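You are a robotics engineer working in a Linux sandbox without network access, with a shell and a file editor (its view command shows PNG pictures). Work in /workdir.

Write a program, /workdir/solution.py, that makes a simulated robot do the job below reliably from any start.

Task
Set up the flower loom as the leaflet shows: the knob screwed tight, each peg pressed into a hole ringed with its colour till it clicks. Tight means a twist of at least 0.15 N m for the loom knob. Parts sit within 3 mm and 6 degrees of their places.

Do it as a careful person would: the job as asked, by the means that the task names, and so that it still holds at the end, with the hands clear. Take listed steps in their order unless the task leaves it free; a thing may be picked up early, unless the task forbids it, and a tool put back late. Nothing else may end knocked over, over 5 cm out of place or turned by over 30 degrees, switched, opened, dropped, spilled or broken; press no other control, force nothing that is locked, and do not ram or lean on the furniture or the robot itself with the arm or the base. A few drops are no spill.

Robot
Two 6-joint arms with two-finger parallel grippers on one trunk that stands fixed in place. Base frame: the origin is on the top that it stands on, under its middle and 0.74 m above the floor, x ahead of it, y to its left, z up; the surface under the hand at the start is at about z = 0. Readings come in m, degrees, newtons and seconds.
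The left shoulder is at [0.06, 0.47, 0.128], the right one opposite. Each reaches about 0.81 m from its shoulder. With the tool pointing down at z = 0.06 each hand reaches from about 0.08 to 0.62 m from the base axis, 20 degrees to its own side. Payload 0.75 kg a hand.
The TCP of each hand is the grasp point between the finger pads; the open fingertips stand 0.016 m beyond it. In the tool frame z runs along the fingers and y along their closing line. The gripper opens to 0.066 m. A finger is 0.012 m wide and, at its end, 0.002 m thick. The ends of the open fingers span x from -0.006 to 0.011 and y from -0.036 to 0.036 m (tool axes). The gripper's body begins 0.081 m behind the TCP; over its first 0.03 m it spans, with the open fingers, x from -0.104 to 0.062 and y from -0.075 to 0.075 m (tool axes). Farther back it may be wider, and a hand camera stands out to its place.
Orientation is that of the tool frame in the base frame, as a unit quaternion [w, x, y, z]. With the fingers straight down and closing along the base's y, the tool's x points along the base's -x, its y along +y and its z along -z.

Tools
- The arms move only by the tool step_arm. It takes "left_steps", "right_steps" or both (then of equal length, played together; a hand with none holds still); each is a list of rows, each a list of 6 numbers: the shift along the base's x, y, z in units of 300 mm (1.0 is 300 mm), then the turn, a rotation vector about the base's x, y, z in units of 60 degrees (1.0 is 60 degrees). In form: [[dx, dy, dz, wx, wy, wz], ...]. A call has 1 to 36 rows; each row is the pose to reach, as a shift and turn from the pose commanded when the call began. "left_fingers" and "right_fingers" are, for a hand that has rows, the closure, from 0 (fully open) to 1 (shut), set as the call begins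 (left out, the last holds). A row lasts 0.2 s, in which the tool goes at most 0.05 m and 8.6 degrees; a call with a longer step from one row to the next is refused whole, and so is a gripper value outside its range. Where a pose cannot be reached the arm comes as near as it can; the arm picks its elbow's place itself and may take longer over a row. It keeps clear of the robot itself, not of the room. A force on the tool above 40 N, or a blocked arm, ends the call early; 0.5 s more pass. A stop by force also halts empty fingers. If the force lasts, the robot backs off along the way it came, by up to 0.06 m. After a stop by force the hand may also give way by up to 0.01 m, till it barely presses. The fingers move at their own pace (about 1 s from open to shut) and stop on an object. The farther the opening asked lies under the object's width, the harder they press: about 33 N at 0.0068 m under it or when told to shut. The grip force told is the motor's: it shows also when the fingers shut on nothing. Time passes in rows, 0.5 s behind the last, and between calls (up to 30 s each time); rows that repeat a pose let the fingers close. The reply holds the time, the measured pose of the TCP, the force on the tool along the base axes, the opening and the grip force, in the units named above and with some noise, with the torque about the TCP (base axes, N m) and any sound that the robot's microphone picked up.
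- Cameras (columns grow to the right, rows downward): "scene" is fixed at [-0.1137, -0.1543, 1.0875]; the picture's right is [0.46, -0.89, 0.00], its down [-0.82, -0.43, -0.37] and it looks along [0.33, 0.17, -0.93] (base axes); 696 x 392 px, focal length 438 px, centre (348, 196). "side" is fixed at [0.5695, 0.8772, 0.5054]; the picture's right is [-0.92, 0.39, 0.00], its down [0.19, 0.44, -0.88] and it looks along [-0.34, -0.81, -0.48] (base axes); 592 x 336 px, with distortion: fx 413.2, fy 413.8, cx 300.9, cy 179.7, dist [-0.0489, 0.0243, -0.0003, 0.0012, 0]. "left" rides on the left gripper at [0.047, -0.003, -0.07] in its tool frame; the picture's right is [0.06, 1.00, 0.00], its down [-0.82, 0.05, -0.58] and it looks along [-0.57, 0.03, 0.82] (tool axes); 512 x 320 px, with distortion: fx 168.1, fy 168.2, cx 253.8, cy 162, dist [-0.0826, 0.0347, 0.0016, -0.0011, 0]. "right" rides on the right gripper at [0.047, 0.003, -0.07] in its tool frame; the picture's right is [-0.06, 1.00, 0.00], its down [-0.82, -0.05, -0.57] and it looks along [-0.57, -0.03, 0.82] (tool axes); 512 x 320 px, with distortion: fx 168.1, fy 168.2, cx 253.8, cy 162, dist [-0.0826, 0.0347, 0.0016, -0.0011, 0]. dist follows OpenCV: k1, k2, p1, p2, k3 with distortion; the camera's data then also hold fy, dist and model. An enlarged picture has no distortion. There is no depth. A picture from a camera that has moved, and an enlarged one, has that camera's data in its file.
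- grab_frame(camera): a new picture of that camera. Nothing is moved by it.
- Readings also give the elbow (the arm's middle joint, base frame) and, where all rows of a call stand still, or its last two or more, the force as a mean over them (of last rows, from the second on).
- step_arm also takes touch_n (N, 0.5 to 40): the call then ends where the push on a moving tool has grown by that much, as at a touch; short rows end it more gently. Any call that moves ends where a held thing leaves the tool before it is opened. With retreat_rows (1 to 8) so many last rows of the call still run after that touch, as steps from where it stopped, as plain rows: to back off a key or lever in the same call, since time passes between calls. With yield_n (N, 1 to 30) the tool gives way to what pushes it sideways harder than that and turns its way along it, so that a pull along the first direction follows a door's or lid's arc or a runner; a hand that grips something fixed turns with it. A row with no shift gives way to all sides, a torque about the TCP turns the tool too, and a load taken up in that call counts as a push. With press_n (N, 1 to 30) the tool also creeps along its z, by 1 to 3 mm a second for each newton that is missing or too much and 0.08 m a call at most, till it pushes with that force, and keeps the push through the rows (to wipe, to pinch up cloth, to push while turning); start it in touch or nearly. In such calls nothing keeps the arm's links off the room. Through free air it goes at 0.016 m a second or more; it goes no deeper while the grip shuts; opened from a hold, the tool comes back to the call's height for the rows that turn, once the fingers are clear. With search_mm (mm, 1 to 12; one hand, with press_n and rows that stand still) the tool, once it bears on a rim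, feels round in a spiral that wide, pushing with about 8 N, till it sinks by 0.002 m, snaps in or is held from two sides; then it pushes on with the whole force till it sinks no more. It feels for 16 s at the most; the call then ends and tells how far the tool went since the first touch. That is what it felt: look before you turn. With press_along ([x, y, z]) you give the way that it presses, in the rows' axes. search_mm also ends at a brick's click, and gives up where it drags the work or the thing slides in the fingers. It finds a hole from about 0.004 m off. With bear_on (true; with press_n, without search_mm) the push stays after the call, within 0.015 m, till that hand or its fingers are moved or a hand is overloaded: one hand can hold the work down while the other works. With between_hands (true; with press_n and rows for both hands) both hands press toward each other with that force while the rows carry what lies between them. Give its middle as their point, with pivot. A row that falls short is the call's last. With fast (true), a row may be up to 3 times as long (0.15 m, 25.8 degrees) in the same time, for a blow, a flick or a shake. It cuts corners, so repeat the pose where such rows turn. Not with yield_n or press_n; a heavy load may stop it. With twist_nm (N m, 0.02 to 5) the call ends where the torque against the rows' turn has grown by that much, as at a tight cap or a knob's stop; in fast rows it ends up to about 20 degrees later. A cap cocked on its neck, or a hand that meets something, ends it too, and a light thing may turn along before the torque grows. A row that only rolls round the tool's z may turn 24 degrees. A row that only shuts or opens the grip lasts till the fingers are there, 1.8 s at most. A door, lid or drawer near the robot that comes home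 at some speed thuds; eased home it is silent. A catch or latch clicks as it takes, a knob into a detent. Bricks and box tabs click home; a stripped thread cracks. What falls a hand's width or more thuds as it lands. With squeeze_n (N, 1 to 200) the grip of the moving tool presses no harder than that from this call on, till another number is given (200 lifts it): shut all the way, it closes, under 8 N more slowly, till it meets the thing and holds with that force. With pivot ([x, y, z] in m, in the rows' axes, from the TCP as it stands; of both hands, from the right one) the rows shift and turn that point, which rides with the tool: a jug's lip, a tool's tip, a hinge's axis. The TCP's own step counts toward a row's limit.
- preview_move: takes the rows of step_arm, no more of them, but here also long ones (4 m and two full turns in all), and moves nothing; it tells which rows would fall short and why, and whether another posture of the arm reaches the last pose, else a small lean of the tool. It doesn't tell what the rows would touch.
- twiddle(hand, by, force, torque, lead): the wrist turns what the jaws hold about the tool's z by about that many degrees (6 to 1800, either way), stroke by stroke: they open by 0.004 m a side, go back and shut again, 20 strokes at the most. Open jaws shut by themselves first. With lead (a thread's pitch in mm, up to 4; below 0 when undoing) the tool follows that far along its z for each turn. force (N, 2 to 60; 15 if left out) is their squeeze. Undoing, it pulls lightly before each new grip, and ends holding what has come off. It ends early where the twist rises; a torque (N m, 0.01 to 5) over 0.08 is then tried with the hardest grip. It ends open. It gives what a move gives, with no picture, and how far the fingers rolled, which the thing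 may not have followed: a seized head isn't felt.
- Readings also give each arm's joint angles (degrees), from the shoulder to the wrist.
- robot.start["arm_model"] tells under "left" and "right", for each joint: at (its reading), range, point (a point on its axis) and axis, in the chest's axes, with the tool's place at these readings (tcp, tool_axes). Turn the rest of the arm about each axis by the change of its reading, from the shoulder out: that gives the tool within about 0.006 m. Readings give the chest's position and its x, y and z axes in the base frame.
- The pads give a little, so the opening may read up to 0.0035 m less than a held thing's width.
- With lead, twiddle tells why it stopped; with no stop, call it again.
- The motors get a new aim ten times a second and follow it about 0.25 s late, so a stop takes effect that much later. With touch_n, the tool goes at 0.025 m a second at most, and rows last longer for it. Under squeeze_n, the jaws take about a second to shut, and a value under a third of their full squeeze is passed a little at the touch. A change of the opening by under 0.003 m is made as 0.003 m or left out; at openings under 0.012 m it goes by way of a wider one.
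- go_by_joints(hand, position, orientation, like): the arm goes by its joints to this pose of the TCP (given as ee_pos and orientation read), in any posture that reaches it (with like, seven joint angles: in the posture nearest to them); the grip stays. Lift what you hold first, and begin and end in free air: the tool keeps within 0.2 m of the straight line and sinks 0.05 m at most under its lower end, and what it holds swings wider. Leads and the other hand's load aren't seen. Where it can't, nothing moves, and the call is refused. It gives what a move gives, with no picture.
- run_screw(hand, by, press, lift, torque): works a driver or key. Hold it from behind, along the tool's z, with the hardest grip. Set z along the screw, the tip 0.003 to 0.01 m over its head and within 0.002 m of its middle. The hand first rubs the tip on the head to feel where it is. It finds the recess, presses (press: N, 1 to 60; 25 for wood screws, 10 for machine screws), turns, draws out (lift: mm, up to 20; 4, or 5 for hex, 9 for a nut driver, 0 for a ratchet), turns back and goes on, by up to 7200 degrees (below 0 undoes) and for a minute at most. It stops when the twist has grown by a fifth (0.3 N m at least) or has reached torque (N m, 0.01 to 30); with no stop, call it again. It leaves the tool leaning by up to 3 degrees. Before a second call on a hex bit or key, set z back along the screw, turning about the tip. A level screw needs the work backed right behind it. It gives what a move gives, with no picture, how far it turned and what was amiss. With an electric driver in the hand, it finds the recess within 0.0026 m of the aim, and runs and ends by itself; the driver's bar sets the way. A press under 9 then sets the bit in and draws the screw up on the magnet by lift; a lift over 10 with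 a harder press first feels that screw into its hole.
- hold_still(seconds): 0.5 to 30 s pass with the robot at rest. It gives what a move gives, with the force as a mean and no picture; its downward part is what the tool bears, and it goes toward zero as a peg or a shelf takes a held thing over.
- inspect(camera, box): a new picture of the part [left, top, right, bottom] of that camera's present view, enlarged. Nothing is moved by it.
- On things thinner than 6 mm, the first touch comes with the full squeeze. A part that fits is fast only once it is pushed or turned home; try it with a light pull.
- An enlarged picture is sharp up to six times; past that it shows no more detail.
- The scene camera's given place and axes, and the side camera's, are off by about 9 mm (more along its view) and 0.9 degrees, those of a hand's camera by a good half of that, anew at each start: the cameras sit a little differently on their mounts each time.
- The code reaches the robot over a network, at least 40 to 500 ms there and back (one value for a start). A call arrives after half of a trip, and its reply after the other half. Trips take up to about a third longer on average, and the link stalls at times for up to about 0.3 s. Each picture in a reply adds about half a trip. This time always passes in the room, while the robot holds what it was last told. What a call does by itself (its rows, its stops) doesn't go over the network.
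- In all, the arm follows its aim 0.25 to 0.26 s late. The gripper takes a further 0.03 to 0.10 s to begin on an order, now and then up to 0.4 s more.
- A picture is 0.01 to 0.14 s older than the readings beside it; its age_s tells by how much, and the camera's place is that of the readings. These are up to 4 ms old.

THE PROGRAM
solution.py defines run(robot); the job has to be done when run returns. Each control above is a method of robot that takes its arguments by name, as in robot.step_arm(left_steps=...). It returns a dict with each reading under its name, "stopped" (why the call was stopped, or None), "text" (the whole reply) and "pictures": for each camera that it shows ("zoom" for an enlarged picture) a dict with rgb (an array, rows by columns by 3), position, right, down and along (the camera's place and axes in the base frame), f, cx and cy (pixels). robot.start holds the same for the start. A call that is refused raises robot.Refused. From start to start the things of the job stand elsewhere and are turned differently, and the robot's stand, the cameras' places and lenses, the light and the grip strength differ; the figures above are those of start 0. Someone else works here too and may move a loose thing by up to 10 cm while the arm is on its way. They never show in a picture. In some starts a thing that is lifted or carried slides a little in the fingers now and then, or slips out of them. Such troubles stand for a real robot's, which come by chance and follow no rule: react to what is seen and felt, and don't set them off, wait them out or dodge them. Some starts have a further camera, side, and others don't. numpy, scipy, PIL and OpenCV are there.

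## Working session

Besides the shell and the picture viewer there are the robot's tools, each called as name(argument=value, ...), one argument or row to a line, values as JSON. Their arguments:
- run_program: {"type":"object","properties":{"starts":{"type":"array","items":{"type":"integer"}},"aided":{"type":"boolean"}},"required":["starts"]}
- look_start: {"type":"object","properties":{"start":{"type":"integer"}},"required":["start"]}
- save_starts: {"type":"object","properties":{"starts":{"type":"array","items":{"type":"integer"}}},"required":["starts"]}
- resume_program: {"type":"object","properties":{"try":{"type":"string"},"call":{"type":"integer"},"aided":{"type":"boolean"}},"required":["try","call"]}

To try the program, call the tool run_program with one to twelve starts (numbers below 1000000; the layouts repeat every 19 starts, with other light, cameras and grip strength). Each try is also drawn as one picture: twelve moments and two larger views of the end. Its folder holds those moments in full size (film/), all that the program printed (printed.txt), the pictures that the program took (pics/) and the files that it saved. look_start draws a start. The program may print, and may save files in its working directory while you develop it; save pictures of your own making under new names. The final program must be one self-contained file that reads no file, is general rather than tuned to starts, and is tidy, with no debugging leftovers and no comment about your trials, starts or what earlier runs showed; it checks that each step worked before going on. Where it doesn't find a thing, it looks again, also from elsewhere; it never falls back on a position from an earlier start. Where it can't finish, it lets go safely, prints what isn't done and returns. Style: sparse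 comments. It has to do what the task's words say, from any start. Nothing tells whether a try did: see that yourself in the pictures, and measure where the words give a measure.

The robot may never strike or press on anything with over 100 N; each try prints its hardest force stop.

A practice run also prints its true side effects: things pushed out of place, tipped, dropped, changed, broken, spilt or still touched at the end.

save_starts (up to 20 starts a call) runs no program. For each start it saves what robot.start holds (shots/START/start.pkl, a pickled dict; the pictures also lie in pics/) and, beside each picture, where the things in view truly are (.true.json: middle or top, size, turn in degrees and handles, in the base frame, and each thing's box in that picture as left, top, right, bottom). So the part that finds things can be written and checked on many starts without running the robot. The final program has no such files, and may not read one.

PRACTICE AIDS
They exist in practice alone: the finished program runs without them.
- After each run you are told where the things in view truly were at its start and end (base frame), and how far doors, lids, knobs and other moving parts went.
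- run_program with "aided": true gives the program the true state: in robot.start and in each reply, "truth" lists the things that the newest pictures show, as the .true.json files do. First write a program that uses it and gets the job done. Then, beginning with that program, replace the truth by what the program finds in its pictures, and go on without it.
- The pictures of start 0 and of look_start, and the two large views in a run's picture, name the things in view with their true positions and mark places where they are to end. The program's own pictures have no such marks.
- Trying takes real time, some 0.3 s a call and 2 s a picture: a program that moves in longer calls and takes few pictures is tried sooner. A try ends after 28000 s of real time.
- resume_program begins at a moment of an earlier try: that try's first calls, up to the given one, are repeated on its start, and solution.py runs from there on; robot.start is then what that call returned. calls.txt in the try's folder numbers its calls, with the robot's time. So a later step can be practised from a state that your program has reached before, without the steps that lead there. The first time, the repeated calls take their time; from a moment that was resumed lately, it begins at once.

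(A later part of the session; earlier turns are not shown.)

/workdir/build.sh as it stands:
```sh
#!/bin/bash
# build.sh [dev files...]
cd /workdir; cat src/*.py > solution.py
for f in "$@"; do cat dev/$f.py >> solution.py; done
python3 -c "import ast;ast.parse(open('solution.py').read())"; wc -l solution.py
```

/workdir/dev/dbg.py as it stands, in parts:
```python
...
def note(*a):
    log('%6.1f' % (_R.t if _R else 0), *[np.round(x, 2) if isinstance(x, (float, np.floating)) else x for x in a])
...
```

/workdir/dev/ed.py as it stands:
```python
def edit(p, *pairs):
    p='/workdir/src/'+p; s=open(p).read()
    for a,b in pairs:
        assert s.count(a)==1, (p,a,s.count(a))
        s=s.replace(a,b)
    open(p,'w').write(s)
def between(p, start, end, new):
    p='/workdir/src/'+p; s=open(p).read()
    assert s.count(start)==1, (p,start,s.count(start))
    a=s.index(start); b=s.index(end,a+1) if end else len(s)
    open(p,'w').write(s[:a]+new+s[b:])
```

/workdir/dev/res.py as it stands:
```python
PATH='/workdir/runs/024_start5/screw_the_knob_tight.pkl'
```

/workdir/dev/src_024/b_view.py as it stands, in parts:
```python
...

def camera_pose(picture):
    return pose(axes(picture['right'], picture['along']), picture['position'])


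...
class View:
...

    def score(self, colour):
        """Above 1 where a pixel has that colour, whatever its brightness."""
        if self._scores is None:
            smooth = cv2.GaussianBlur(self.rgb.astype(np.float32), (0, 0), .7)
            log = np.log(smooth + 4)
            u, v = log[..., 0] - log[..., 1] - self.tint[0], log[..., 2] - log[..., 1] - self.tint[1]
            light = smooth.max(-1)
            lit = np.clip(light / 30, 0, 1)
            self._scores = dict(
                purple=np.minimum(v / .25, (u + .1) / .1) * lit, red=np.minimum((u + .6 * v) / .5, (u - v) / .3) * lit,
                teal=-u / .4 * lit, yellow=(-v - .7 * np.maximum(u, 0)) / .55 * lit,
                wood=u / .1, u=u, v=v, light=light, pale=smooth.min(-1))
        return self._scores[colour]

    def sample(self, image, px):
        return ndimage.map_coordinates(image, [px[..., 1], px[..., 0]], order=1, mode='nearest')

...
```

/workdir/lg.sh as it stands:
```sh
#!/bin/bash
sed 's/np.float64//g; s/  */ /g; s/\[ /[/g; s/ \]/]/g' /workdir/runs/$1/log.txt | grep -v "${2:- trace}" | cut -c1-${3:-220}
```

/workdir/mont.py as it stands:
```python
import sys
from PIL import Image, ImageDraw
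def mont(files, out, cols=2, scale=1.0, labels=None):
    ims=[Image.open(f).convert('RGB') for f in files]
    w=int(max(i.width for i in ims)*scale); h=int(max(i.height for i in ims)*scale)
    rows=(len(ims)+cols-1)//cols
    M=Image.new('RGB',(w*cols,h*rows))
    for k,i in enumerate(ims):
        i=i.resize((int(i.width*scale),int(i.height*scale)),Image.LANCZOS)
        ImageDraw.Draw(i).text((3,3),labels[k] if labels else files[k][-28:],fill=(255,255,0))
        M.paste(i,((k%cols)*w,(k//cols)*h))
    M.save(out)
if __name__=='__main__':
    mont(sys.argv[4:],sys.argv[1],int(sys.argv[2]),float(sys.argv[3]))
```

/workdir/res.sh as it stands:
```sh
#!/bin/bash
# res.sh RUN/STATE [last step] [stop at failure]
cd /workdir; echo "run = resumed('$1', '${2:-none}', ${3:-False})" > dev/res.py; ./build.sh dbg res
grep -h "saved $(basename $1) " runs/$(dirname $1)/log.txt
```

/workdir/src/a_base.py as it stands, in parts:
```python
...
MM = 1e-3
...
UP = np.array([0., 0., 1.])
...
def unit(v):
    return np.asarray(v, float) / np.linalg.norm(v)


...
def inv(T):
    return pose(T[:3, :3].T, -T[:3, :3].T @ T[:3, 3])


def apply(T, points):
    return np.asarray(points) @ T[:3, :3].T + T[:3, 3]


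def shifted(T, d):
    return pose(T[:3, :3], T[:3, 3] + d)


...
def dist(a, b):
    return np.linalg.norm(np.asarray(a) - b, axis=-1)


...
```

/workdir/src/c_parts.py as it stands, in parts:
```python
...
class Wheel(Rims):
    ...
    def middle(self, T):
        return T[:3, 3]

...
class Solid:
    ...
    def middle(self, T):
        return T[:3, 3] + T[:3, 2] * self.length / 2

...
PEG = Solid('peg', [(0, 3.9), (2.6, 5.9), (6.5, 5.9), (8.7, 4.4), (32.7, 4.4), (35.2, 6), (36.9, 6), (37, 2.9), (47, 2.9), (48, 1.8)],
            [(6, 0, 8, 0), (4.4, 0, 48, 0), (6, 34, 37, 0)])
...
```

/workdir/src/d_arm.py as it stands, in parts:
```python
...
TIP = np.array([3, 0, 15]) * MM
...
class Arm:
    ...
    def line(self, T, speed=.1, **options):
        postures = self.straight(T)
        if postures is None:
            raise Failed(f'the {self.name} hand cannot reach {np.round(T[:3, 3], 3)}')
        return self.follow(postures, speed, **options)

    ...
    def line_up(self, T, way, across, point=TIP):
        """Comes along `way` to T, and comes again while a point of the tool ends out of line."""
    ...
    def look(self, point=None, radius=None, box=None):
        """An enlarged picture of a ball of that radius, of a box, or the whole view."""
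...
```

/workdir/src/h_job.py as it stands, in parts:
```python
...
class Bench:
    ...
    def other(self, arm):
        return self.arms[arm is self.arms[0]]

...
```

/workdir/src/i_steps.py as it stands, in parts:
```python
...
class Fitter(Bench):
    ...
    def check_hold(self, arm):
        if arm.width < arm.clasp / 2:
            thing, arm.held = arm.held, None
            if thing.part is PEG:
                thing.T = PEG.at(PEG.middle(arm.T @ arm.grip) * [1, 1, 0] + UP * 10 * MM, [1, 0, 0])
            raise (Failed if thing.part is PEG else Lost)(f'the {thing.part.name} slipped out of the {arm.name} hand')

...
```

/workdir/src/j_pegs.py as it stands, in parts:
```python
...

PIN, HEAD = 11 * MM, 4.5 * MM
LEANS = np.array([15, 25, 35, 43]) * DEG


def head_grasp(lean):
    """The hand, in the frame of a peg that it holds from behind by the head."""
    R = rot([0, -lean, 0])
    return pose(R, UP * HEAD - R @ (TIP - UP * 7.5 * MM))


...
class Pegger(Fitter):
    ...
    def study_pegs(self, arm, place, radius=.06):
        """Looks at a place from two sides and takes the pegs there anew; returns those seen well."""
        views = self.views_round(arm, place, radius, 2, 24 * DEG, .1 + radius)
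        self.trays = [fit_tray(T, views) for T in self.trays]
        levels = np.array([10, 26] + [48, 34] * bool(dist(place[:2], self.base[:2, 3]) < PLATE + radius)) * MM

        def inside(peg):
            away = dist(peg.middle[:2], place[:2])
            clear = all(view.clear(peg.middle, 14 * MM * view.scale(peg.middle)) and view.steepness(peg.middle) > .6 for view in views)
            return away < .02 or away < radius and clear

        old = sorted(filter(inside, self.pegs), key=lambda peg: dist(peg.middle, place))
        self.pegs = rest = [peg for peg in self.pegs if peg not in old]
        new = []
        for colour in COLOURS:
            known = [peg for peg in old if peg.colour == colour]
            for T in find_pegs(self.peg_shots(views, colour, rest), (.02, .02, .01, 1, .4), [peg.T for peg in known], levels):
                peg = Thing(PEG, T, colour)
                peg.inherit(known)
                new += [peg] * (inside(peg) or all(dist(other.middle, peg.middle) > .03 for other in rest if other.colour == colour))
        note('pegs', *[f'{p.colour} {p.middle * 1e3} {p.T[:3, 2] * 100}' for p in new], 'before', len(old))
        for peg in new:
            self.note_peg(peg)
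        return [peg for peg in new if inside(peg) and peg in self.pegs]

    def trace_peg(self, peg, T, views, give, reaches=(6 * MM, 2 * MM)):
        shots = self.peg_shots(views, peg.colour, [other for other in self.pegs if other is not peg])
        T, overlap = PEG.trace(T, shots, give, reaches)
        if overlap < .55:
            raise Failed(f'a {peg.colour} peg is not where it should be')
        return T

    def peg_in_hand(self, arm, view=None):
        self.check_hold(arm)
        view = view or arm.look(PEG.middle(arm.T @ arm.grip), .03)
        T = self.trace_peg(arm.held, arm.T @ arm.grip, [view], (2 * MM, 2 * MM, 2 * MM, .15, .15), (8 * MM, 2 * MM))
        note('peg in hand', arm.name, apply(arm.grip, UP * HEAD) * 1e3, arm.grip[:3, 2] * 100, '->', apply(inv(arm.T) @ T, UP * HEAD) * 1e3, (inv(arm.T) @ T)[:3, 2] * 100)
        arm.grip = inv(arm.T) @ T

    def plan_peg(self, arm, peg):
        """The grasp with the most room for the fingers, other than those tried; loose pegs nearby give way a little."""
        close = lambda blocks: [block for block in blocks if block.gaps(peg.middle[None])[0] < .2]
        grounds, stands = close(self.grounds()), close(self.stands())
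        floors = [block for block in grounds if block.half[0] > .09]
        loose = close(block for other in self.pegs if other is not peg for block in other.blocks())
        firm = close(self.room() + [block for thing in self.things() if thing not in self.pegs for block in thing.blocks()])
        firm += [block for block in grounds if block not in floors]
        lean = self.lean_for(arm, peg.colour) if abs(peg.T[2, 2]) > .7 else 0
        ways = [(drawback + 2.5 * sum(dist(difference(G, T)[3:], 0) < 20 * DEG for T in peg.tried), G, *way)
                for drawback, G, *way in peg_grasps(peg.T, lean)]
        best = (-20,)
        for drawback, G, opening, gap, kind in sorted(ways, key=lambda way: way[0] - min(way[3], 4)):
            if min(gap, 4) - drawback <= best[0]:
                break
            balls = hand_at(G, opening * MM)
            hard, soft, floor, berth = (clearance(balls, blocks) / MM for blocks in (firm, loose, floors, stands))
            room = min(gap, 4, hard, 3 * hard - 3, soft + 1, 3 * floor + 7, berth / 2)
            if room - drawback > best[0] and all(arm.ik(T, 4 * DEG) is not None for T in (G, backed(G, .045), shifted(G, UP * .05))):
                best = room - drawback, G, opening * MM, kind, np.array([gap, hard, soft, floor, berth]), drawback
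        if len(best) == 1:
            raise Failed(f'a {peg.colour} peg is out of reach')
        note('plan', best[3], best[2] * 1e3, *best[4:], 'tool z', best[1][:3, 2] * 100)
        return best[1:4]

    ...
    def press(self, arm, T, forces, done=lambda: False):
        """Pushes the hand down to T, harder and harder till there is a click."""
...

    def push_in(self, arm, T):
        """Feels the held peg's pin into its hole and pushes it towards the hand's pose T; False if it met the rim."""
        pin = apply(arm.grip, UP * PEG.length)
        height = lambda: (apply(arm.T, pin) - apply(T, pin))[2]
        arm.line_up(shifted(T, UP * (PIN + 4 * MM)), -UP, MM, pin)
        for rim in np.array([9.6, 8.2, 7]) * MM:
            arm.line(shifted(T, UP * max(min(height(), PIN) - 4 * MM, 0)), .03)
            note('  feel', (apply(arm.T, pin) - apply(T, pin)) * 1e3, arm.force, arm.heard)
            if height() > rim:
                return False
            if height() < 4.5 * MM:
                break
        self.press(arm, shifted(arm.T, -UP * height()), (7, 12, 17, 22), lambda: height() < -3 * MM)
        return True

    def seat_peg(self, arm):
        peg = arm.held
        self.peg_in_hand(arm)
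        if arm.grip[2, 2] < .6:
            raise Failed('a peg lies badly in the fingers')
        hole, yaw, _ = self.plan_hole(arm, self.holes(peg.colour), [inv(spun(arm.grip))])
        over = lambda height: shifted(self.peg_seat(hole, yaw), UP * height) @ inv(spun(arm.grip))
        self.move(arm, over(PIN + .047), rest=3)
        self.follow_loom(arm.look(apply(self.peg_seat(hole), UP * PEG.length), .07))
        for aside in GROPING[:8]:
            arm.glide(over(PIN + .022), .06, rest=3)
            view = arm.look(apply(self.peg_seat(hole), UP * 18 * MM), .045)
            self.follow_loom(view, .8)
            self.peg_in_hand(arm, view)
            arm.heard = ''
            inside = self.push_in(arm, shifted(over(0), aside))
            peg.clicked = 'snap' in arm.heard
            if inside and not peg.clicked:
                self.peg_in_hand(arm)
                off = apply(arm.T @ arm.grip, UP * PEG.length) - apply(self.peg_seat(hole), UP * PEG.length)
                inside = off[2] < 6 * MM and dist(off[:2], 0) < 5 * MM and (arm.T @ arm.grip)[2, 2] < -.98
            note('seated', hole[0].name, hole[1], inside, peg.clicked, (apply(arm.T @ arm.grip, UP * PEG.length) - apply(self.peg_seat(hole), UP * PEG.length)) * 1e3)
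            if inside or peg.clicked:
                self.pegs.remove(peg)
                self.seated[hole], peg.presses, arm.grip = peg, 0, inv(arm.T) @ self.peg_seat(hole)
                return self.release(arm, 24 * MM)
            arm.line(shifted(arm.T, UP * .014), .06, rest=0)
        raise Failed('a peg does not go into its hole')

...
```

```bash
cd /workdir && cat src/i_steps.py dev/dbg.py dev/ed.py dev/off.py
```

```text
# ---------------------------------------------------------------- ring, disc and knob

# Where to aim, beside the place that was seen, in one attempt after the other.
GROPING = np.vstack([np.zeros((2, 3)), polar(1.3 * MM, np.arange(4) * np.pi / 2), polar(2.4 * MM, np.arange(6) * np.pi / 3)])
KNOB_LOOSE, KNOB_TIGHT = 65 * MM, 58 * MM


class Fitter(Bench):
    def take(self, arm, thing, G, opening, widths, gap=16 * MM, across=1.3 * MM, squeeze=200, lead=True):
        """Goes down from above the grasp G and closes on the thing."""
        if lead:
            arm.glide(backed(G, gap + 10 * MM), .08, opening=opening)
        arm.line_up(backed(G, gap), G[:3, 2], across)
        arm.line(G, .04)
        if abs(arm.miss(G)[2]) > 1.2 * MM:
            arm.line(backed(G, np.clip(arm.miss(G)[2], -2.5 * MM, 2.5 * MM)), .04)
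        before = arm.miss(G)
        if dist(arm.miss(G), 0) > 4.5 * MM:
            note('take blocked', before * 1e3)
            raise Failed(f'the fingers did not get to the {thing.part.name}')
        arm.fingers(0, squeeze_n=squeeze)
        note('take', thing.part.name, before * 1e3, 'width', arm.width * 1e3, arm.miss(G) * 1e3)
        if not widths[0] * MM < arm.width < widths[1] * MM:
            raise Failed(f'the fingers missed the {thing.part.name}')
        arm.held, arm.grip, arm.clasp = thing, inv(arm.T) @ thing.T, arm.width

    def check_hold(self, arm):
        if arm.width < arm.clasp / 2:
            thing, arm.held = arm.held, None
            if thing.part is PEG:
                thing.T = PEG.at(PEG.middle(arm.T @ arm.grip) * [1, 1, 0] + UP * 10 * MM, [1, 0, 0])
            raise (Failed if thing.part is PEG else Lost)(f'the {thing.part.name} slipped out of the {arm.name} hand')

    def release(self, arm, opening, rise=.04):
        thing, arm.held, T = arm.held, None, arm.T
        thing.T = T @ arm.grip
        arm.follow([arm.q])
        arm.fingers(opening)
        arm.line(backed(T, rise))

    def set_on(self, arm, seat, entry, point, heights, attempts=GROPING, short=3 * MM):
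        """Lowers the held thing through heights over its seat. It meets the work at height `entry`."""
        for aside in attempts:
            over = lambda height: shifted(seat, rot(UP * yaw_of(arm.T)) @ aside + UP * height) @ inv(arm.grip)
            arm.line_up(over(entry + 4 * MM), -UP, MM, apply(arm.grip, point))
            for height in heights:
                arm.line(over(height), .03)
                reached = apply(arm.T @ arm.grip, point) - apply(seat, point)
                note('  set_on', height * 1e3, reached * 1e3, arm.force, arm.heard)
                if reached[2] > max(height, 0) + short:
                    break
            else:
                return
            arm.line(over(entry + 14 * MM), .06)
            self.check_hold(arm)
        raise Failed(f'the {arm.held.part.name} does not go into its place')

    def trace_wheel(self, wheel, views):
        T = self.wheels[wheel].T
        for found in filter(None, (wheel.match(view, T[2, 3], yaw_of(T)) for view in views)):
            T = found[0]
        T, seen = wheel.trace(T, views, [.03, .03, .03, .2, .2, .2], 9 * MM)
        note('studied', wheel.name, T[:3, 3] * 1e3, tilt_of(T) / DEG, yaw_of(T) / DEG)
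        if seen.sum() < 3:
            raise Lost(f'the {wheel.name} is not where it was')
        return T

    def study_wheel(self, arm, wheel):
        thing = self.wheels[wheel]
        thing.T = self.trace_wheel(wheel, self.views_round(arm, thing.middle, wheel.radius + .04, 2, 15 * DEG, .23))

    def study_loom(self, arm):
        """Finds the loom anew, as this arm sees it."""
        views = self.views_round(arm, self.base[:3, 3] + UP * PLATE_TOP, .13, 2, 13 * DEG, .24)
        if not self.mounted:
            base, agree = fit_base(self.base, views, MM)
            note('base', arm.name, len(views), base[:3, 3] * 1e3, yaw_of(base) / DEG, agree)
            if agree < .6:
                raise Lost('the base is not where it was')
            self.place_base(base)
            return views
        ring = self.wheels[RING]
        self.shift_loom(self.trace_wheel(RING, views) @ inv(ring.T))
        if self.wheels[DISC] in self.mounted and not self.seated:
            disc = inv(ring.T) @ self.trace_wheel(DISC, views)
            self.wheels[DISC].T = ring.T @ flat(*disc[:2, 3], 0, yaw_of(disc))
        return views

    def follow_loom(self, view, least=1.5):
        """Corrects the loom's pose by a close view of it."""
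        ring, wheels = self.wheels[RING], [thing for thing in self.mounted if thing.part is not KNOB]
        rims = Rims(np.vstack([apply(inv(ring.T) @ thing.T, thing.part.holes) for thing in wheels]),
                    np.concatenate([thing.part.tints for thing in wheels]))
        T, seen = rims.trace(levelled(ring.T), [view], [5 * MM, 5 * MM, 3 * MM, .005, .005, .04], 12 * MM)
        note('follow', difference(T, ring.T) / np.repeat([MM, DEG], 3))
        if seen.sum() < least:
            raise Lost('the loom is not where it was')
        self.shift_loom(T @ inv(ring.T))

    def wheel_in_hand(self, arm):
        self.check_hold(arm)
        wheel = arm.held.part
        view = arm.look((arm.T @ arm.grip)[:3, 3], wheel.radius + (.02 if wheel is RING else .05))
        T, seen = wheel.trace(arm.T @ arm.grip, [view], [3 * MM] * 3 + [.04] * 3, 14 * MM)
        if seen.sum() < 1.4:
            raise Failed(f'the {wheel.name} was not seen in the hand')
        note('in hand', difference(T, arm.T @ arm.grip) / np.repeat([MM, DEG], 3))
        arm.grip = inv(arm.T) @ T
        return view

    def seat_of(self, wheel, quarter):
        return levelled(self.base @ flat(0, 0, WHEEL_TOP, wheel.turn + quarter * np.pi / 2))

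    def plan_wheel(self, arm, wheel):
        """A grip on the wheel, and the quarter turn by which it then goes on the base."""
        thing, plans = self.wheels[wheel], []
        blocks = self.obstacles(thing)
        beside = [block for other in self.things() if other is not thing for block in other.blocks()] + self.room()
        beside += [block for T in self.trays for block in tray_blocks(T)[1:]]
        for yaw, side, lean in itertools.product(np.arange(24) * 15 * DEG, (1, -1) if wheel is RING else (0,), (0, 12 * DEG, 22 * DEG)):
            R = DOWN @ rot([0, lean, 0])
            G = flat(0, 0, 0, yaw) @ pose(R, np.array([0, side * 75, (-11 if side else 3) + 3 * lean]) * MM - R @ TIP)
            q = self.fits(arm, thing.T @ G, -5 * MM, blocks)
            if q is None or arm.straight(shifted(thing.T @ G, UP * .07), q) is None:
                continue
            room = min(clearance(hand_at(thing.T @ G, 44 * MM), beside), 8 * MM)
            for quarter in range(4):
                ends = [arm.ik(shifted(self.seat_of(wheel, quarter) @ G, UP * h)) for h in (0, .075)]
                if all(end is not None for end in ends) and clearance(thinned(arm.balls(ends[0])), self.room() + self.stands()) > .015:
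                    cost = np.abs(q - ends[0]).max() + 3 * (arm.stretch(q) + arm.stretch(ends[0])) + .3 * abs(q[5]) + 6 * lean
                    plans.append((cost - room / (2 * MM), G, quarter))
        if not plans:
            raise Failed(f'the {arm.name} arm cannot carry the {wheel.name} to the base')
        return min(plans, key=lambda plan: plan[0])[1:]

    def mount_wheel(self, wheel):
        thing = self.wheels[wheel]
        arm = self.by_reach(thing.middle)[0]
        self.park(self.other(arm))
        self.study_loom(arm)
        self.study_wheel(arm, wheel)
        G, quarter = self.plan_wheel(arm, wheel)
        self.move(arm, backed(thing.T @ G, .05), opening=44 * MM, rest=3)
        view = arm.look(thing.middle, wheel.radius + .02)
        thing.T, seen = wheel.trace(thing.T, [view], [3 * MM, 3 * MM, MM, .005, .005, .02], 8 * MM)
        if seen.sum() < 2:
            raise Lost(f'the {wheel.name} is not where it was')
        self.take(arm, thing, thing.T @ G, 44 * MM, (20, 33))
        arm.line(shifted(arm.T, UP * .06), .06)
        self.wheel_in_hand(arm)
        entry = 12 * MM if wheel is RING else STUD_TOP - WHEEL_TOP
        over = lambda height: shifted(self.seat_of(wheel, quarter), UP * height) @ inv(arm.grip)
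        self.move(arm, over(.066), speed=.1)
        self.wheel_in_hand(arm)
        arm.glide(over(entry + 16 * MM), .06, rest=3)
        view = self.wheel_in_hand(arm)
        if wheel is DISC:
            self.follow_loom(view, 1)
        seat = self.seat_of(wheel, quarter)
        self.set_on(arm, seat, entry, np.zeros(3), np.r_[np.arange(entry - 5 * MM, 0, -7 * MM), -4 * MM], GROPING[:7])
        self.release(arm, 44 * MM)
        self.study_wheel(arm, wheel)
        off = difference(thing.T, seat)
        note('seat', off / np.repeat([MM, DEG], 3))
        if dist(off[:2], 0) > 12 * MM or abs(off[2]) > 4 * MM or tilt_of(thing.T) > 2 * DEG:
            raise Lost(f'the {wheel.name} does not lie flat on the base')
        self.base = thing.T @ inv(seat) @ self.base if wheel is RING else self.base
        self.mounted.append(thing)

    def study_knob(self, arm):
        knob = self.knob
        views = self.views_round(arm, knob.middle, .04, 3, 28 * DEG, .15)
        T, overlap = KNOB.trace(knob.T, [(view, knob_mask(view, knob.middle)) for view in views], (.02, .02, .01, .5, .5), (12 * MM, 5 * MM, 2 * MM))
        note('knob', len(views), KNOB.middle(T) * 1e3, T[:3, 2] * 100, overlap)
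        if overlap < .7:
            raise Lost('the knob is not where it was')
        knob.T = T

    def knob_seat(self, height, yaw=0.):
        """The knob's pose on the stud, with its foot at that height."""
        stud = apply(self.wheels[DISC].T, UP * (height + KNOB.length - WHEEL_TOP))
        return pose(rot(UP * yaw) @ DOWN, stud)

    def plan_knob(self, arm):
        """A grasp of the knob, the opening for it, and the knob's turn on the stud."""
        plans, blocks, seat = [], self.obstacles(self.knob), self.knob_seat(KNOB_LOOSE)
        facing = np.arctan2(*(seat[:3, 3] - arm.shoulder)[1::-1])
        for yaw, depth, lean in itertools.product(np.arange(24) * 15 * DEG, (15 * MM, 11 * MM), (0, 12 * DEG, 22 * DEG)):
            R = rot([0, -lean, 0])
            G = pose(R, UP * (depth - 5 * MM) - R @ UP * (TIP[2] - 5 * MM))
            T = self.knob.T @ flat(0, 0, 0, yaw) @ G
            q = self.fits(arm, backed(T, .04), 0, blocks)
            ends = [arm.ik(shifted(self.knob_seat(KNOB_LOOSE, facing) @ G, UP * h)) for h in (0, .04)]
            if q is None or arm.ik(T) is None or any(end is None for end in ends):
                continue
            for opening in (42 * MM, 34 * MM):
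                room = min(clearance(hand_at(T, opening), blocks), opening / 2 - 14 * MM, 4 * MM)
                plans.append((room / MM + depth / (4 * MM) - .5 * abs(q[5]) + 4 * abs(T[2, 1]) - 8 * lean, yaw, T, opening))
        if not plans:
            raise Failed('the knob is out of reach')
        _, yaw, T, opening = max(plans, key=lambda plan: plan[0])
        self.knob.T = self.knob.T @ flat(0, 0, 0, yaw)
        return T, opening, facing

    def set_knob(self):
        if self.knob is None:
            raise Lost('the knob was not found')
        arm = self.by_reach(self.knob.middle)[0]
        self.study_loom(arm)
        self.study_knob(arm)
        G, opening, yaw = self.plan_knob(arm)
        self.move(arm, backed(G, .04), opening=opening, rest=3)
        view = arm.look(self.knob.middle, .04)
        if KNOB.overlap(self.knob.T, [(view, knob_mask(view, self.knob.middle))]) < .5:
            raise Lost('the knob is not where it was')
        self.take(arm, self.knob, G, opening, (21, 31), gap=19 * MM)
        arm.line(shifted(arm.T, UP * .05), .06)
        self.move(arm, shifted(self.knob_seat(KNOB_LOOSE, yaw), UP * .04) @ inv(arm.grip), speed=.1)
        arm.glide(shifted(self.knob_seat(KNOB_LOOSE, yaw), UP * .02) @ inv(arm.grip), rest=3)
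        self.check_hold(arm)
        self.follow_loom(arm.look(self.wheels[DISC].middle, DISC.radius + .02))
        self.set_on(arm, self.knob_seat(KNOB_LOOSE, yaw), STUD_TOP - KNOB_LOOSE, UP * KNOB.length, [-3 * MM])
        self.release(arm, 42 * MM)
        self.knob.T, self.strokes = self.knob_seat(KNOB_LOOSE), 0
        self.mounted.append(self.knob)

    def wrench(self, arm):
        """Grips the knob hard and turns on till the pads slip; returns the twist that it bore."""
        arm.fingers(0, squeeze_n=200)
        arm.lean(arm.q, -3 * UP)
        twists, peak = [], 0
        while len(twists) < (7 if peak > .1 else 3) and peak < .3:
            arm.roll(5 * DEG, 3 * DEG, rest=0)
            twists.append(arm.twist)
            peak = sum(sorted(twists)[-3:]) / 3
        note('wrench', np.array(twists) * 100, arm.heard)
        return peak

    def reach_for_knob(self, arm, yaw):
        """Brings the open fingers round the knob on the stud; returns the hand's pose."""
        grasp = lambda: self.knob_seat(KNOB_TIGHT, yaw) @ pose(p=UP * (10 * MM - TIP[2]))
        self.move(arm, backed(grasp(), .045), opening=40 * MM, rest=3)
        view = arm.look(self.wheels[DISC].middle, DISC.radius + .02)
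        self.follow_loom(view)
        if KNOB.overlap(self.knob.T, [(view, knob_mask(view, self.knob.middle))]) < .4:
            self.mounted.remove(self.knob)
            raise Lost('the knob is not on the stud')
        arm.glide(backed(grasp(), .032))
        arm.line_up(backed(grasp(), .022), -UP, MM)
        return grasp()

    def tighten_knob(self):
        """Runs the knob down with a grip so light that it slips before the loom turns, then tightens it."""
        arm, stroke = self.by_reach(self.knob.middle)[0], 240 * DEG
        yaw = np.arctan2(*(self.knob.middle - arm.shoulder)[1::-1]) + stroke / 2
        G = self.reach_for_knob(arm, yaw)
        for _ in range(18):
            self.strokes += 1
            try:
                if dist(arm.miss(G), 0) > 2 * MM:
                    arm.glide(G)
                arm.fingers(0, squeeze_n=min(max(self.strokes / 2 - 2, 4.5), 8))
                arm.roll(stroke)
                note('stroke', self.strokes, arm.width * 1e3, (arm.T - G)[:3, 3] * 1e3, arm.twist)
                self.tight = self.strokes > 8 and self.wrench(arm) > .22
                arm.fingers(40 * MM, squeeze_n=200)
            except Stopped:
                arm.fingers(40 * MM, squeeze_n=200)
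                arm.line(shifted(arm.T, UP * .04))
                G = self.reach_for_knob(arm, yaw)
                continue
            if self.tight:
                arm.line(shifted(arm.T, UP * .04))
                self.knob.T = self.knob_seat(KNOB_TIGHT)
                return self.study_loom(arm)
            arm.roll(difference(G, arm.fk(arm.goal))[3:] @ G[:3, 2] % -(2 * np.pi), 20 * DEG)
        raise Failed('the knob does not get tight')
import pickle, time, os, json
from PIL import Image
np.set_printoptions(suppress=True, linewidth=200, precision=1)
_LOG = None
def log(*a):
    global _LOG
    if _LOG is None: _LOG = open('log.txt', 'w')
    print(*a, file=_LOG, flush=True)
def dump(name, obj):
    pickle.dump(obj, open(name + '.pkl', 'wb'))
def vdump(v):
    return dict(rgb=v.rgb, f=v.f, cx=v.centre[0], cy=v.centre[1], T=v.T, q=v.q, arm=v.arm.name if v.arm else None, hidden=v.hidden)
_R = None
def note(*a):
    log('%6.1f' % (_R.t if _R else 0), *[np.round(x, 2) if isinstance(x, (float, np.floating)) else x for x in a])
class Tap:
    def __init__(s, robot):
        global _R
        s.r, s.t, s.n, s.start, s.Refused = robot, 0, 0, robot.start, robot.Refused; _R = s
    def __getattr__(s, k):
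        def f(**kw):
            out = getattr(s.r, k)(**kw); s.n += 1; s.t = out.get('t', s.t)
            if out.get('stopped'): note('STOPPED', k, out['stopped'])
            return out
        return f
_CL = ('Arm', 'View', 'Thing', 'Bench', 'Fitter', 'Pegger', 'Job')
def _blank(c): return object.__new__(c)
def save(J, name):
    r = J.robot
    for o in [J] + J.arms: o.robot = None
    class P(pickle.Pickler):
        def persistent_id(s, o):
            if isinstance(o, (Wheel, Solid)): return 'part:' + o.name
            if isinstance(o, type) and o.__name__ in _CL: return 'class:' + o.__name__
            if o is _blank: return 'class:_blank'
        def reducer_override(s, o):
            if type(o).__name__ in _CL:
                d = dict(o.__dict__)
                if '_scores' in d: d['_scores'] = None
                return _blank, (type(o),), d
            return NotImplemented
    with open(name + '.pkl', 'wb') as f: P(f).dump(J)
    for o in [J] + J.arms: o.robot = r
    note('saved', name, 'call', r.n if r else None)
def restore(path, robot):
    G = globals()
    class U(pickle.Unpickler):
        def persistent_load(s, k):
            t, n = k.split(':')
            return G[n.upper()] if t == 'part' else G.get('Job', G['Pegger']) if n in ('Bench', 'Fitter', 'Pegger') else G[n]
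    J = U(open(path, 'rb')).load()
    for o in [J] + J.arms: o.robot = robot
    J.__dict__ = {**dict(scene_camera=np.array([-.1137,-.1543,1.0875]), chance=np.random.default_rng(0)), **J.__dict__}
    for a in J.arms: a.__dict__.setdefault('gripping', False)
    for t in J.things():
        t.__dict__ = {**dict(visits=0, tried=[], presses=0, clicked=t in J.seated.values()), **t.__dict__}
    return J

import traceback
def explain(e):
    note('FAILED', repr(e))
    if not isinstance(e, Failed): log(traceback.format_exc())
    _F.append(e)
    if STOP_AT_FAILURE or len(_F) >= MAX_FAILURES: raise SystemExit
def checkpoint(J, name):
    J.sightings = J.tips = None
    name = name + ('_%d' % _R.t if name == 'look round' or name in [n for n, *_ in J.steps()] else '')
    save(J, name.replace('press in ', '').replace(' peg ', '').replace('put on the ', '').replace(' ', '_'))
    if name == LAST: raise SystemExit
STOP_AT_FAILURE, LAST, MAX_FAILURES, _F = False, None, 6, []
_run = globals().get('run')
def run(robot):
    try: _run(Tap(robot))
    except SystemExit: pass
    import resource; u = resource.getrusage(resource.RUSAGE_SELF); note('END cpu', u.ru_utime, 'MB', u.ru_maxrss // 1024)
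def resumed(path, last=None, stop=False):
    def run(robot):
        global LAST, STOP_AT_FAILURE
        LAST, STOP_AT_FAILURE = last, stop
        try: restore('/workdir/runs/' + path + '.pkl', Tap(robot)).work()
        except SystemExit: pass
    return run
def edit(p, *pairs):
    p='/workdir/src/'+p; s=open(p).read()
    for a,b in pairs:
        assert s.count(a)==1, (p,a,s.count(a))
        s=s.replace(a,b)
    open(p,'w').write(s)
def between(p, start, end, new):
    p='/workdir/src/'+p; s=open(p).read()
    assert s.count(start)==1, (p,start,s.count(start))
    a=s.index(start); b=s.index(end,a+1) if end else len(s)
    open(p,'w').write(s[:a]+new+s[b:])
import sys,glob,pickle,types
src=''.join(open(f).read() for f in sorted(glob.glob('/workdir/src/*.py')))
exec(compile(src,'/workdir/solution.py','exec'),globals())
from PIL import Image
exec(open('/workdir/dev/dbg.py').read(),globals())
def note(*a): print(*[np.round(x,2) if isinstance(x,(float,np.floating)) else x for x in a])
np.set_printoptions(suppress=True,linewidth=200,precision=2)
def arms_of(start):
    r=types.SimpleNamespace(start=start); return {h:Arm(r,h) for h in('left','right')}
def vload(d,A=None):
    a=A[d['arm']] if A and d['arm'] else None
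    return View(d,d['T'],a,d['q'])
def M(ims,f,c,scale=1):
    ims=[cv2.resize(i,None,fx=scale,fy=scale,interpolation=cv2.INTER_AREA) for i in ims]
    h=max(i.shape[0] for i in ims); w=max(i.shape[1] for i in ims)
    ims=[np.pad(i,((0,h-i.shape[0]),(0,w-i.shape[1]),(0,0))) for i in ims]
    while len(ims)%c: ims.append(ims[0]*0)
    Image.fromarray(np.vstack([np.hstack(ims[k:k+c]) for k in range(0,len(ims),c)])).save('/workdir/v/'+f+'.png')
```

```bash
cd /workdir/dev && python3 - <<'E'
from ed import *
edit('j_pegs.py',("""        self.pegs = rest = [peg for peg in self.pegs if peg not in old]
        new = []
""","""        rest, new = [peg for peg in self.pegs if peg not in old], []
"""),
("""                new += [peg] * (inside(peg) or all(dist(other.middle, peg.middle) > .03 for other in rest if other.colour == colour))
""","""                if inside(peg) or all(dist(other.middle, peg.middle) > .03 for other in rest if other.colour == colour):
                    new.append(peg)
        self.pegs = rest
"""))
between('b_view.py','    def score(self, colour):','    def sample(','''    def score(self, colour):
        """Above 1 where a pixel has that colour, whatever its brightness."""
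        if self._scores is None:
            smooth = cv2.GaussianBlur(self.rgb.astype(np.float32), (0, 0), .7)
            log = np.log(smooth + 4)
            self._scores = dict(u=log[..., 0] - log[..., 1] - float(self.tint[0]), v=log[..., 2] - log[..., 1] - float(self.tint[1]),
                                light=smooth.max(-1), pale=smooth.min(-1))
        if colour in self._scores:
            return self._scores[colour]
        score = HUES[colour](self._scores['u'], self._scores['v'])
        return score if colour == 'wood' else score * np.clip(self._scores['light'] / 30, 0, 1)

''')
edit('b_view.py',("""def camera_pose(picture):""","""# Each colour by u and v, the logarithms of red and of blue over green.
HUES = dict(purple=lambda u, v: np.minimum(v / .25, (u + .1) / .1), red=lambda u, v: np.minimum((u + .6 * v) / .5, (u - v) / .3),
            teal=lambda u, v: -u / .4, yellow=lambda u, v: (-v - .7 * np.maximum(u, 0)) / .55, wood=lambda u, v: u / .1)


def camera_pose(picture):"""))
E
cd .. && grep -n "\] \* (" src/*.py; ./res.sh 032_start3/screw_the_knob_tight "press in red peg 1" True
```

```text
src/c_parts.py:136:        self.depth = np.min([dist(cells, a + np.clip((cells - a) @ (b - a) / ((b - a) @ (b - a)), 0, 1)[..., None] * (b - a))
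src/d_arm.py:265:            half = size / size[1] * np.clip(radius / depth * self.lens['f'] * (1 + n @ n / 2), size[1] / 12, size[1] / 2)
src/e_room.py:81:            yield [raised(start, a)] * (a > 0) + [raised(q, b)] * (b > 0)
src/e_room.py:86:            yield [raised(start, .04)] * (k % 2) + [middle] + [raised(q, .04)] * (k // 2 % 2)
src/g_find.py:90:    d = np.abs(eye[:2] + rays[:, :2] * (levels - eye[2]) / rays[:, 2:]) - PLATE + corner
src/h_job.py:51:        return blocks + [box(I, (-.2, -.6, 0), (.7, .6, .08))] * (self.base is None)
src/h_job.py:112:            poses = (pose(R, (x, y * arm.side, .235) + self.chance.uniform(-1, 1, 3) * [1, 1, .3] * (spread + k * 3 * MM)) for k in range(20))
src/h_job.py:170:            self.tips += [(close[0], arm.width, px)] * (px is not None)
src/k_run.py:45:        steps += [('put on the knob', self.set_knob)] * (self.knob not in self.mounted)
src/k_run.py:46:        steps += [('screw the knob tight', self.tighten_knob)] * (not self.tight)
src/k_run.py:52:        return steps + [('check the pegs', self.check_pegs)] * (not self.checked)
2181 solution.py
 557.2 saved screw_the_knob_tight call 245
```

resume_program(
  try="032_start3",
  call=245,
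)

```text
start 3: the program ran to its end; ended at 897 s after 173 calls; force stops 0; side effects: flower loom peg inner6 is still touched; picture: runs/033_start3/film.png
truly, at the start (base frame, m): loom base middle [0.213, -0.037, 0.035], turned -7.0 degrees; loom ring middle [0.456, 0.326, 0.013], turned 128.0 degrees; loom disc middle [0.411, -0.275, 0.021], turned 177.0 degrees; loom knob middle [0.296, -0.227, 0.014], turned 179.0 degrees; loom peg middle [0.045, -0.162, 0.006], turned -32.0 degrees; loom peg middle [0.269, 0.213, 0.012], turned -6.0 degrees; loom peg middle [0.079, 0.187, 0.006], turned 91.0 degrees; loom peg middle [0.396, -0.447, 0.01], turned -14.0 degrees; loom peg middle [0.246, 0.376, 0.012], turned -86.0 degrees; loom peg middle [0.415, -0.407, 0.012], turned 154.0 degrees; loom peg middle [0.264, -0.469, 0.006], turned -122.0 degrees; loom peg middle [0.164, 0.377, 0.006], turned -107.0 degrees; loom peg middle [0.124, 0.202, 0.006], turned 121.0 degrees; loom peg middle [0.465, -0.41, 0.01], turned -59.0 degrees; loom peg middle [0.242, 0.215, 0.032], turned -91.0 degrees; loom peg middle [0.069, -0.239, 0.006], turned -149.0 degrees
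truly, at the end (base frame, m): loom base middle [0.213, -0.038, 0.035], turned -8.0 degrees; loom ring middle [0.213, -0.038, 0.035], turned 82.0 degrees; loom disc middle [0.213, -0.038, 0.043], turned -98.0 degrees; loom knob middle [0.213, -0.038, 0.068], turned 172.0 degrees; loom peg middle [0.045, -0.162, 0.006], turned -32.0 degrees; loom peg middle [0.268, 0.214, 0.012], turned -6.0 degrees; loom peg middle [0.079, 0.187, 0.006], turned 91.0 degrees; loom peg middle [0.397, -0.446, 0.01], turned -15.0 degrees; loom peg middle [0.246, 0.376, 0.012], turned -86.0 degrees; loom peg middle [0.416, -0.406, 0.012], turned 154.0 degrees; loom peg middle [0.164, 0.377, 0.006], turned -107.0 degrees; loom peg middle [0.124, 0.202, 0.006], turned 121.0 degrees; loom peg middle [0.466, -0.41, 0.01], turned -62.0 degrees; loom peg middle [0.202, 0.004, 0.055], turned 15.0 degrees; loom peg middle [0.069, -0.239, 0.006], turned -149.0 degrees; loom peg middle [0.172, -0.049, 0.055], turned -117.0 degrees
Could not press in purple peg 3 this time: a peg does not go into its hole.
```

```bash
cd /workdir && ./lg.sh 033_start3 | tail -120
```

```text
 0.0 STEP press in purple peg 1
 564.7 pegs purple [249.5 215.7 31.6] [0.2 0.2 -100.] yellow [276.3 214.1 12.4] [-11.1 -99.4 -1.4] before 2
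 564.7 plan head 26.0 [7. 23.8 31.4 35.8 40.] 0.0 tool z [-25.7 0.2 -96.6]
 571.8 hover [-0.5 0.4 0.1] [0.1 -0.1 -100.]
 580.2 take peg [-0.2 -0.1 -0.5] width 10.4 [-0.5 -0.3 1.1]
 582.6 peg in hand left [3.5 0.3 6.4] [26.2 0. 96.5] -> [4.5 0.2 5.9] [25.8 2. 96.6]
 592.0 follow [0.2 2.5 -1.3 -0.1 -0.1 -0.2]
 595.0 follow [0.3 -0. -0.1 0. -0.1 0.]
 595.0 peg in hand left [4.5 0.2 5.9] [25.8 2. 96.6] -> [3.3 0. 7.7] [28.1 2. 95.9]
 599.8 feel [0.4 -0.4 7.4] [0.2 -2.6 4.8] 
 601.3 feel [0.6 -0.7 5.9] [0.2 -1.4 6.6] 
 602.8 feel [0.9 -1.3 5.5] [-0.8 -2.1 7.2] 
 605.1 press 7 [0.2 0.9 -0.1] [1.1 -3.2 11.9] 10.4 
 607.2 press 12 [-0.4 2.2 -2.1] [1. -6.1 15.7] 10.4 heard: snap
 607.2 seated disc 0 True True [0.7 1.4 -2.1]
 612.8 saved purple1 call 26
 612.8 STEP press in purple peg 2
 619.2 pegs purple [262.2 -372.9 12.3] [-14.3 -99. 0.2] before 1
 619.2 plan ends 60.0 [6. 4.4 39.6 1.2 40.] 4.0 tool z [-0. -0.2 -100.]
 624.9 hover [0.1 -0.2 -0.7] [-14.1 -99. -0.3]
 634.1 take peg [0.1 -0.1 0.] width 46.8 [0.3 -0.5 0.3]
 649.0 saved purple2_649 call 43
 649.0 STEP press in purple peg 2
 655.3 pegs purple [302.3 -380.8 11.4] [31.8 -94.8 -2.2] before 1
 655.3 plan shaft 24.0 [7.6 26.6 40. -0.8 40.] 0.0 tool z [-0.7 2.1 -100.]
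 661.5 hover [-0.2 0. 0.2] [31.2 -95. -3.2]
 669.4 take peg [0. 0.1 -0.2] width 7.6 [0.1 -0.1 -0.2]
 677.6 peg in hand right [23.4 0.1 10.7] [-100. -0.2 -0.2] -> [23.3 0.1 11.] [-100. -0.5 -2.3]
 681.0 taker sees [1.1 1.4 -0.8] [-0.9 0.5 100.]
 684.2 taker sees [-1.1 0.1 1.5] [1.4 0.4 100.]
 693.9 take peg [0.2 -0.2 0.7] width 10.4 [-0.9 1.3 0.5]
 697.8 peg in hand left [3.9 -1.3 7.] [25.6 0.4 96.7] -> [3.2 -0. 8.2] [27.8 0.7 96.1]
 701.6 follow [-0.1 -0.1 0.1 -0. 0.1 -0.]
 704.6 follow [0.3 -0.1 0.2 -0. -0. 0.]
 704.6 peg in hand left [3.2 -0. 8.2] [27.8 0.7 96.1] -> [4.7 0.4 5.6] [23.9 -0.4 97.1]
 715.9 feel [-0.2 -0.3 8.3] [0.7 -0.9 6.2] 
 717.4 feel [-0. -1.1 7.] [0.8 -1.4 7.3] 
 718.9 feel [0.1 -1.5 6.8] [0.9 -1.1 7.4] 
 721.2 press 7 [0.5 0.5 -0.8] [2.2 -7.2 15.1] 10.2 heard: snap
 721.2 seated disc 2 True True [0.6 -0.6 -0.8]
 727.2 saved purple2 call 84
 727.2 STEP press in purple peg 3
 743.5 pegs purple [82.9 -306.9 6.2] [-61. -79.3 -0.6] before 1
 743.5 plan shaft 24.0 [7.6 40. 30.6 0.3 23.9] 0.6 tool z [-15.4 -20.1 -96.7]
 751.8 hover [0.2 -0.6 0.3] [-61. -79.2 -2.1]
 759.8 take peg [0.3 0.2 -1.2] width 7.6 [0.3 -1.4 -1.2]
 773.5 peg in hand right [21.4 1.3 6.6] [-96.7 0.3 25.5] -> [21. -0. 6.8] [-96.9 -0.9 24.7]
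 778.9 taker sees [1.1 1.8 0.8] [-0.4 1.2 100.]
 782.2 taker sees [1.9 0.3 -2.7] [-2.1 -0.4 100.]
 795.1 take peg [0.4 0.5 0.1] width 10.6 [0.1 1. 0.5]
 798.9 peg in hand left [2.9 -1.1 7.] [26. 0.3 96.6] -> [0.8 0. 11.] [30. 0.4 95.4]
 802.2 follow [-0.1 0.4 -0.6 0.1 0. -0.1]
 805.2 follow [0.1 0.1 0.3 0.1 -0.1 0.]
 805.2 peg in hand left [0.8 0. 11.] [30. 0.4 95.4] -> [2.2 0.2 9.] [27.4 0.2 96.2]
 810.0 feel [0.8 -0.5 8.2] [0.3 -2. 6.] 
 811.5 feel [1.2 -1.4 7.7] [1. -1.7 7.4] 
 813.1 feel [1.2 -1.3 7.4] [1.2 -1.2 6.2] 
 813.1 seated disc 6 False False [1.2 -1.3 7.4]
 816.3 follow [-0.3 -0.2 -0.2 -0. 0. -0.]
 816.3 peg in hand left [2.2 0.2 9.] [27.4 0.2 96.2] -> [2.8 0.3 8.1] [26.2 -0.5 96.5]
 821.1 feel [1.1 -2.3 10.9] [2. -3.1 8.1] 
 821.1 seated disc 6 False False [1.1 -2.3 10.9]
 824.4 follow [-0. 0.1 0.1 0. -0. -0.]
 824.4 peg in hand left [2.8 0.3 8.1] [26.2 -0.5 96.5] -> [2.2 0.2 8.9] [29.7 1.4 95.5]
 829.1 feel [0.5 -0.9 10.] [0.6 -1.6 6.3] 
 829.1 seated disc 6 False False [1.8 -0.9 10.]
 832.4 follow [0.2 -0.1 0.2 0. -0. 0.]
 832.4 peg in hand left [2.2 0.2 8.9] [29.7 1.4 95.5] -> [2.6 0.3 8.3] [32.6 -0.8 94.5]
 840.4 feel [-0.4 -0.5 9.] [0.5 -0.6 5.3] 
 842.0 feel [-0.3 -1.2 8.3] [0.6 -1.8 6.5] 
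 842.0 seated disc 6 False False [-0.3 0.1 8.3]
 845.2 follow [-0.2 -0.2 -0.2 0. 0. -0.]
 845.2 peg in hand left [2.6 0.3 8.3] [32.6 -0.8 94.5] -> [2.4 0.2 8.3] [30.2 0.7 95.3]
 856.5 feel [1. -1.3 10.4] [1.8 -2.8 8.2] 
 856.5 seated disc 6 False False [-0.3 -1.3 10.4]
 859.7 follow [0.1 0. 0.2 -0. -0. 0.]
 859.7 peg in hand left [2.4 0.2 8.3] [30.2 0.7 95.3] -> [2.7 0.3 7.9] [30.7 1. 95.2]
 867.8 feel [1.1 -2.4 10.9] [1.8 -4.4 8.] 
 867.8 seated disc 6 False False [1.1 -3.7 10.9]
 871.0 follow [-0. 0.1 0.2 -0. -0. 0.]
 871.0 peg in hand left [2.7 0.3 7.9] [30.7 1. 95.2] -> [2.6 0.3 7.9] [34.5 1.1 93.8]
 885.4 feel [0.9 -2.5 10.8] [0.7 -3.5 9.1] 
 885.4 seated disc 6 False False [3.3 -2.5 10.8]
 888.7 follow [-0.1 -0. -0.1 -0. 0. -0.]
 888.7 peg in hand left [2.6 0.3 7.9] [34.5 1.1 93.8] -> [2.5 0.2 7.9] [37.7 1.2 92.6]
 893.4 feel [-0.4 -1. 9.5] [0.1 -1.4 4.4] 
 894.9 feel [-0.1 -1.3 8.7] [0.1 -1.8 5.7] 
 894.9 seated disc 6 False False [1.1 0.8 8.7]
 896.4 FAILED Failed('a peg does not go into its hole')
```

```bash
cd /workdir && cat pic.py; python3 pic.py 033_start3 797 846 4 0.75
```

```text
import sys,glob,re,subprocess
# pic.py RUN t0 t1 [cols scale]: montage of the pictures taken between two robot times
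run,t0,t1=sys.argv[1],float(sys.argv[2]),float(sys.argv[3])
import json,os
fs=sorted(glob.glob(f'runs/{run}/pics/*_zoom.png'),key=lambda f:int(os.path.basename(f).split('_')[0]))
ts=[float(l.split()[1]) for l in open(f'runs/{run}/calls.txt') if 'inspect' in l]
if len(ts)!=len(fs): print('counts',len(ts),len(fs))
ts=ts[-len(fs):]
sel=[(t,f) for t,f in zip(ts,fs) if t0<=t<=t1]
print([(t,os.path.basename(f)[:-9]) for t,f in sel])
subprocess.run(['python3','mont.py','v/a.png',sys.argv[4] if len(sys.argv)>4 else '3',sys.argv[5] if len(sys.argv)>5 else '1']+[f for _,f in sel])
counts 116 35
[(799.3, '406'), (802.6, '408'), (805.6, '410'), (816.7, '418'), (824.8, '423'), (832.7, '428'), (845.6, '436')]
```

View /workdir/v/a.png

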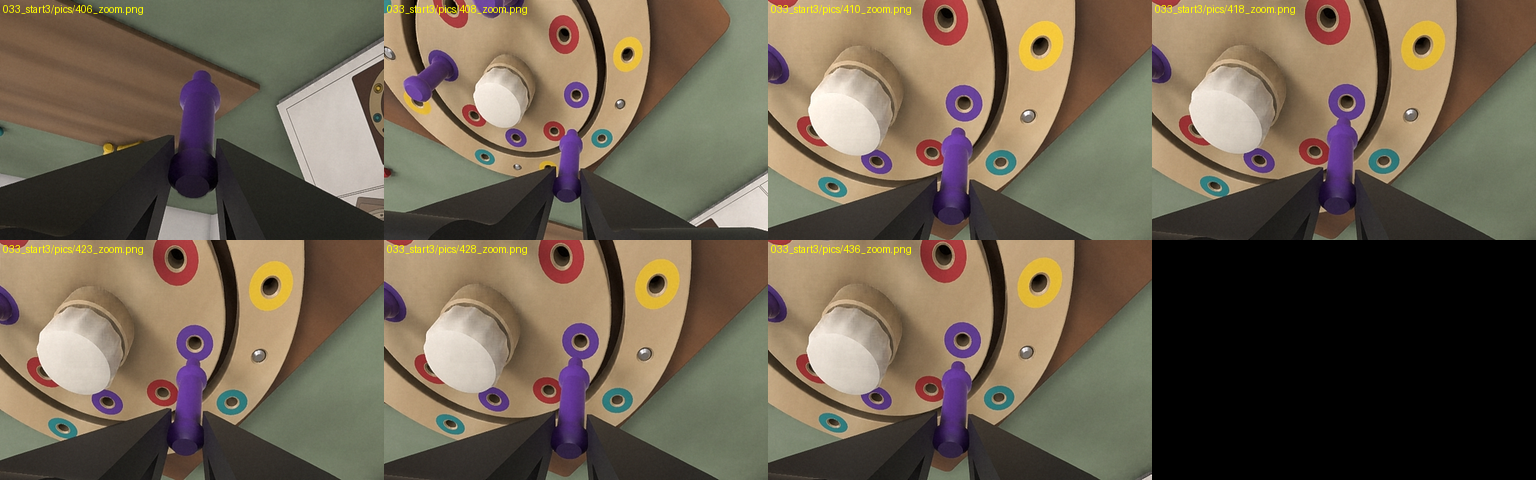

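```bash
cd /workdir/dev && python3 - <<'E'
from ed import *
between('j_pegs.py','    def peg_in_hand(','    def plan_peg(','''    def peg_in_hand(self, arm, view=None):
        """Measures the grip. One picture tells little of the distance, so that counts in part unless the peg has visibly slid."""
        self.check_hold(arm)
        view = view or arm.look(PEG.middle(arm.T @ arm.grip), .03)
        grip = inv(arm.T) @ self.trace_peg(arm.held, arm.T @ arm.grip, [view], (2 * MM, 2 * MM, 2 * MM, .15, .15), (8 * MM, 2 * MM))
        held, eye = apply(inv(arm.grip), PADS) * UP, arm.mount[:3, 3]
        moved, ray = apply(grip, held) - apply(arm.grip, held), unit(PADS - eye)
        note('peg in hand', arm.name, apply(arm.grip, UP * HEAD) * 1e3, arm.grip[:3, 2] * 100, '->', apply(grip, UP * HEAD) * 1e3, grip[:3, 2] * 100, 'across', dist(np.cross(moved, ray), 0) * 1e3)
        if dist(np.cross(moved, ray), 0) < 1.8 * MM:
            grip = shifted(grip, -.7 * (moved @ ray) * unit(PEG.middle(grip) - eye))
        arm.grip = grip

''')
edit('j_pegs.py',("PIN, HEAD = 11 * MM, 4.5 * MM\n","PIN, HEAD = 11 * MM, 4.5 * MM\nPADS = TIP - UP * 7.5 * MM\n"),
("UP * HEAD - R @ (TIP - UP * 7.5 * MM))","UP * HEAD - R @ PADS)"))
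between('j_pegs.py','    def push_in(','    def seat_peg(','''    def push_in(self, arm, T):
        """Feels the held peg's pin into its hole and pushes it towards the hand's pose T; False if it met the rim."""
        pin = apply(arm.grip, UP * PEG.length)
        height = lambda: (apply(arm.T, pin) - apply(T, pin))[2]
        arm.line_up(shifted(T, UP * (PIN + 4 * MM)), -UP, MM, pin)
        arm.line(shifted(T, UP * (PIN - 4.5 * MM)), .03)
        note('  feel', (apply(arm.T, pin) - apply(T, pin)) * 1e3, arm.force, arm.heard)
        met, home = height(), shifted(arm.T, -UP * height())
        if met < PIN - MM:
            self.press(arm, home, (3, 7))
        if 'snap' in arm.heard or height() < 5.5 * MM:
            self.press(arm, home, (12, 17, 22), lambda: height() < -3 * MM)
            return True
        if met - height() < MM:
            # The touch on the rim tells the pin's distance from the camera.
            ray = unit(pin - arm.mount[:3, 3])
            arm.grip = shifted(arm.grip, ray * np.clip(met - PIN, -1.5 * MM, 3 * MM))
        return False

''')
E
cd .. && ./res.sh 032_start3/screw_the_knob_tight "press in red peg 3" True
```

```text
2191 solution.py
 557.2 saved screw_the_knob_tight call 245
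```

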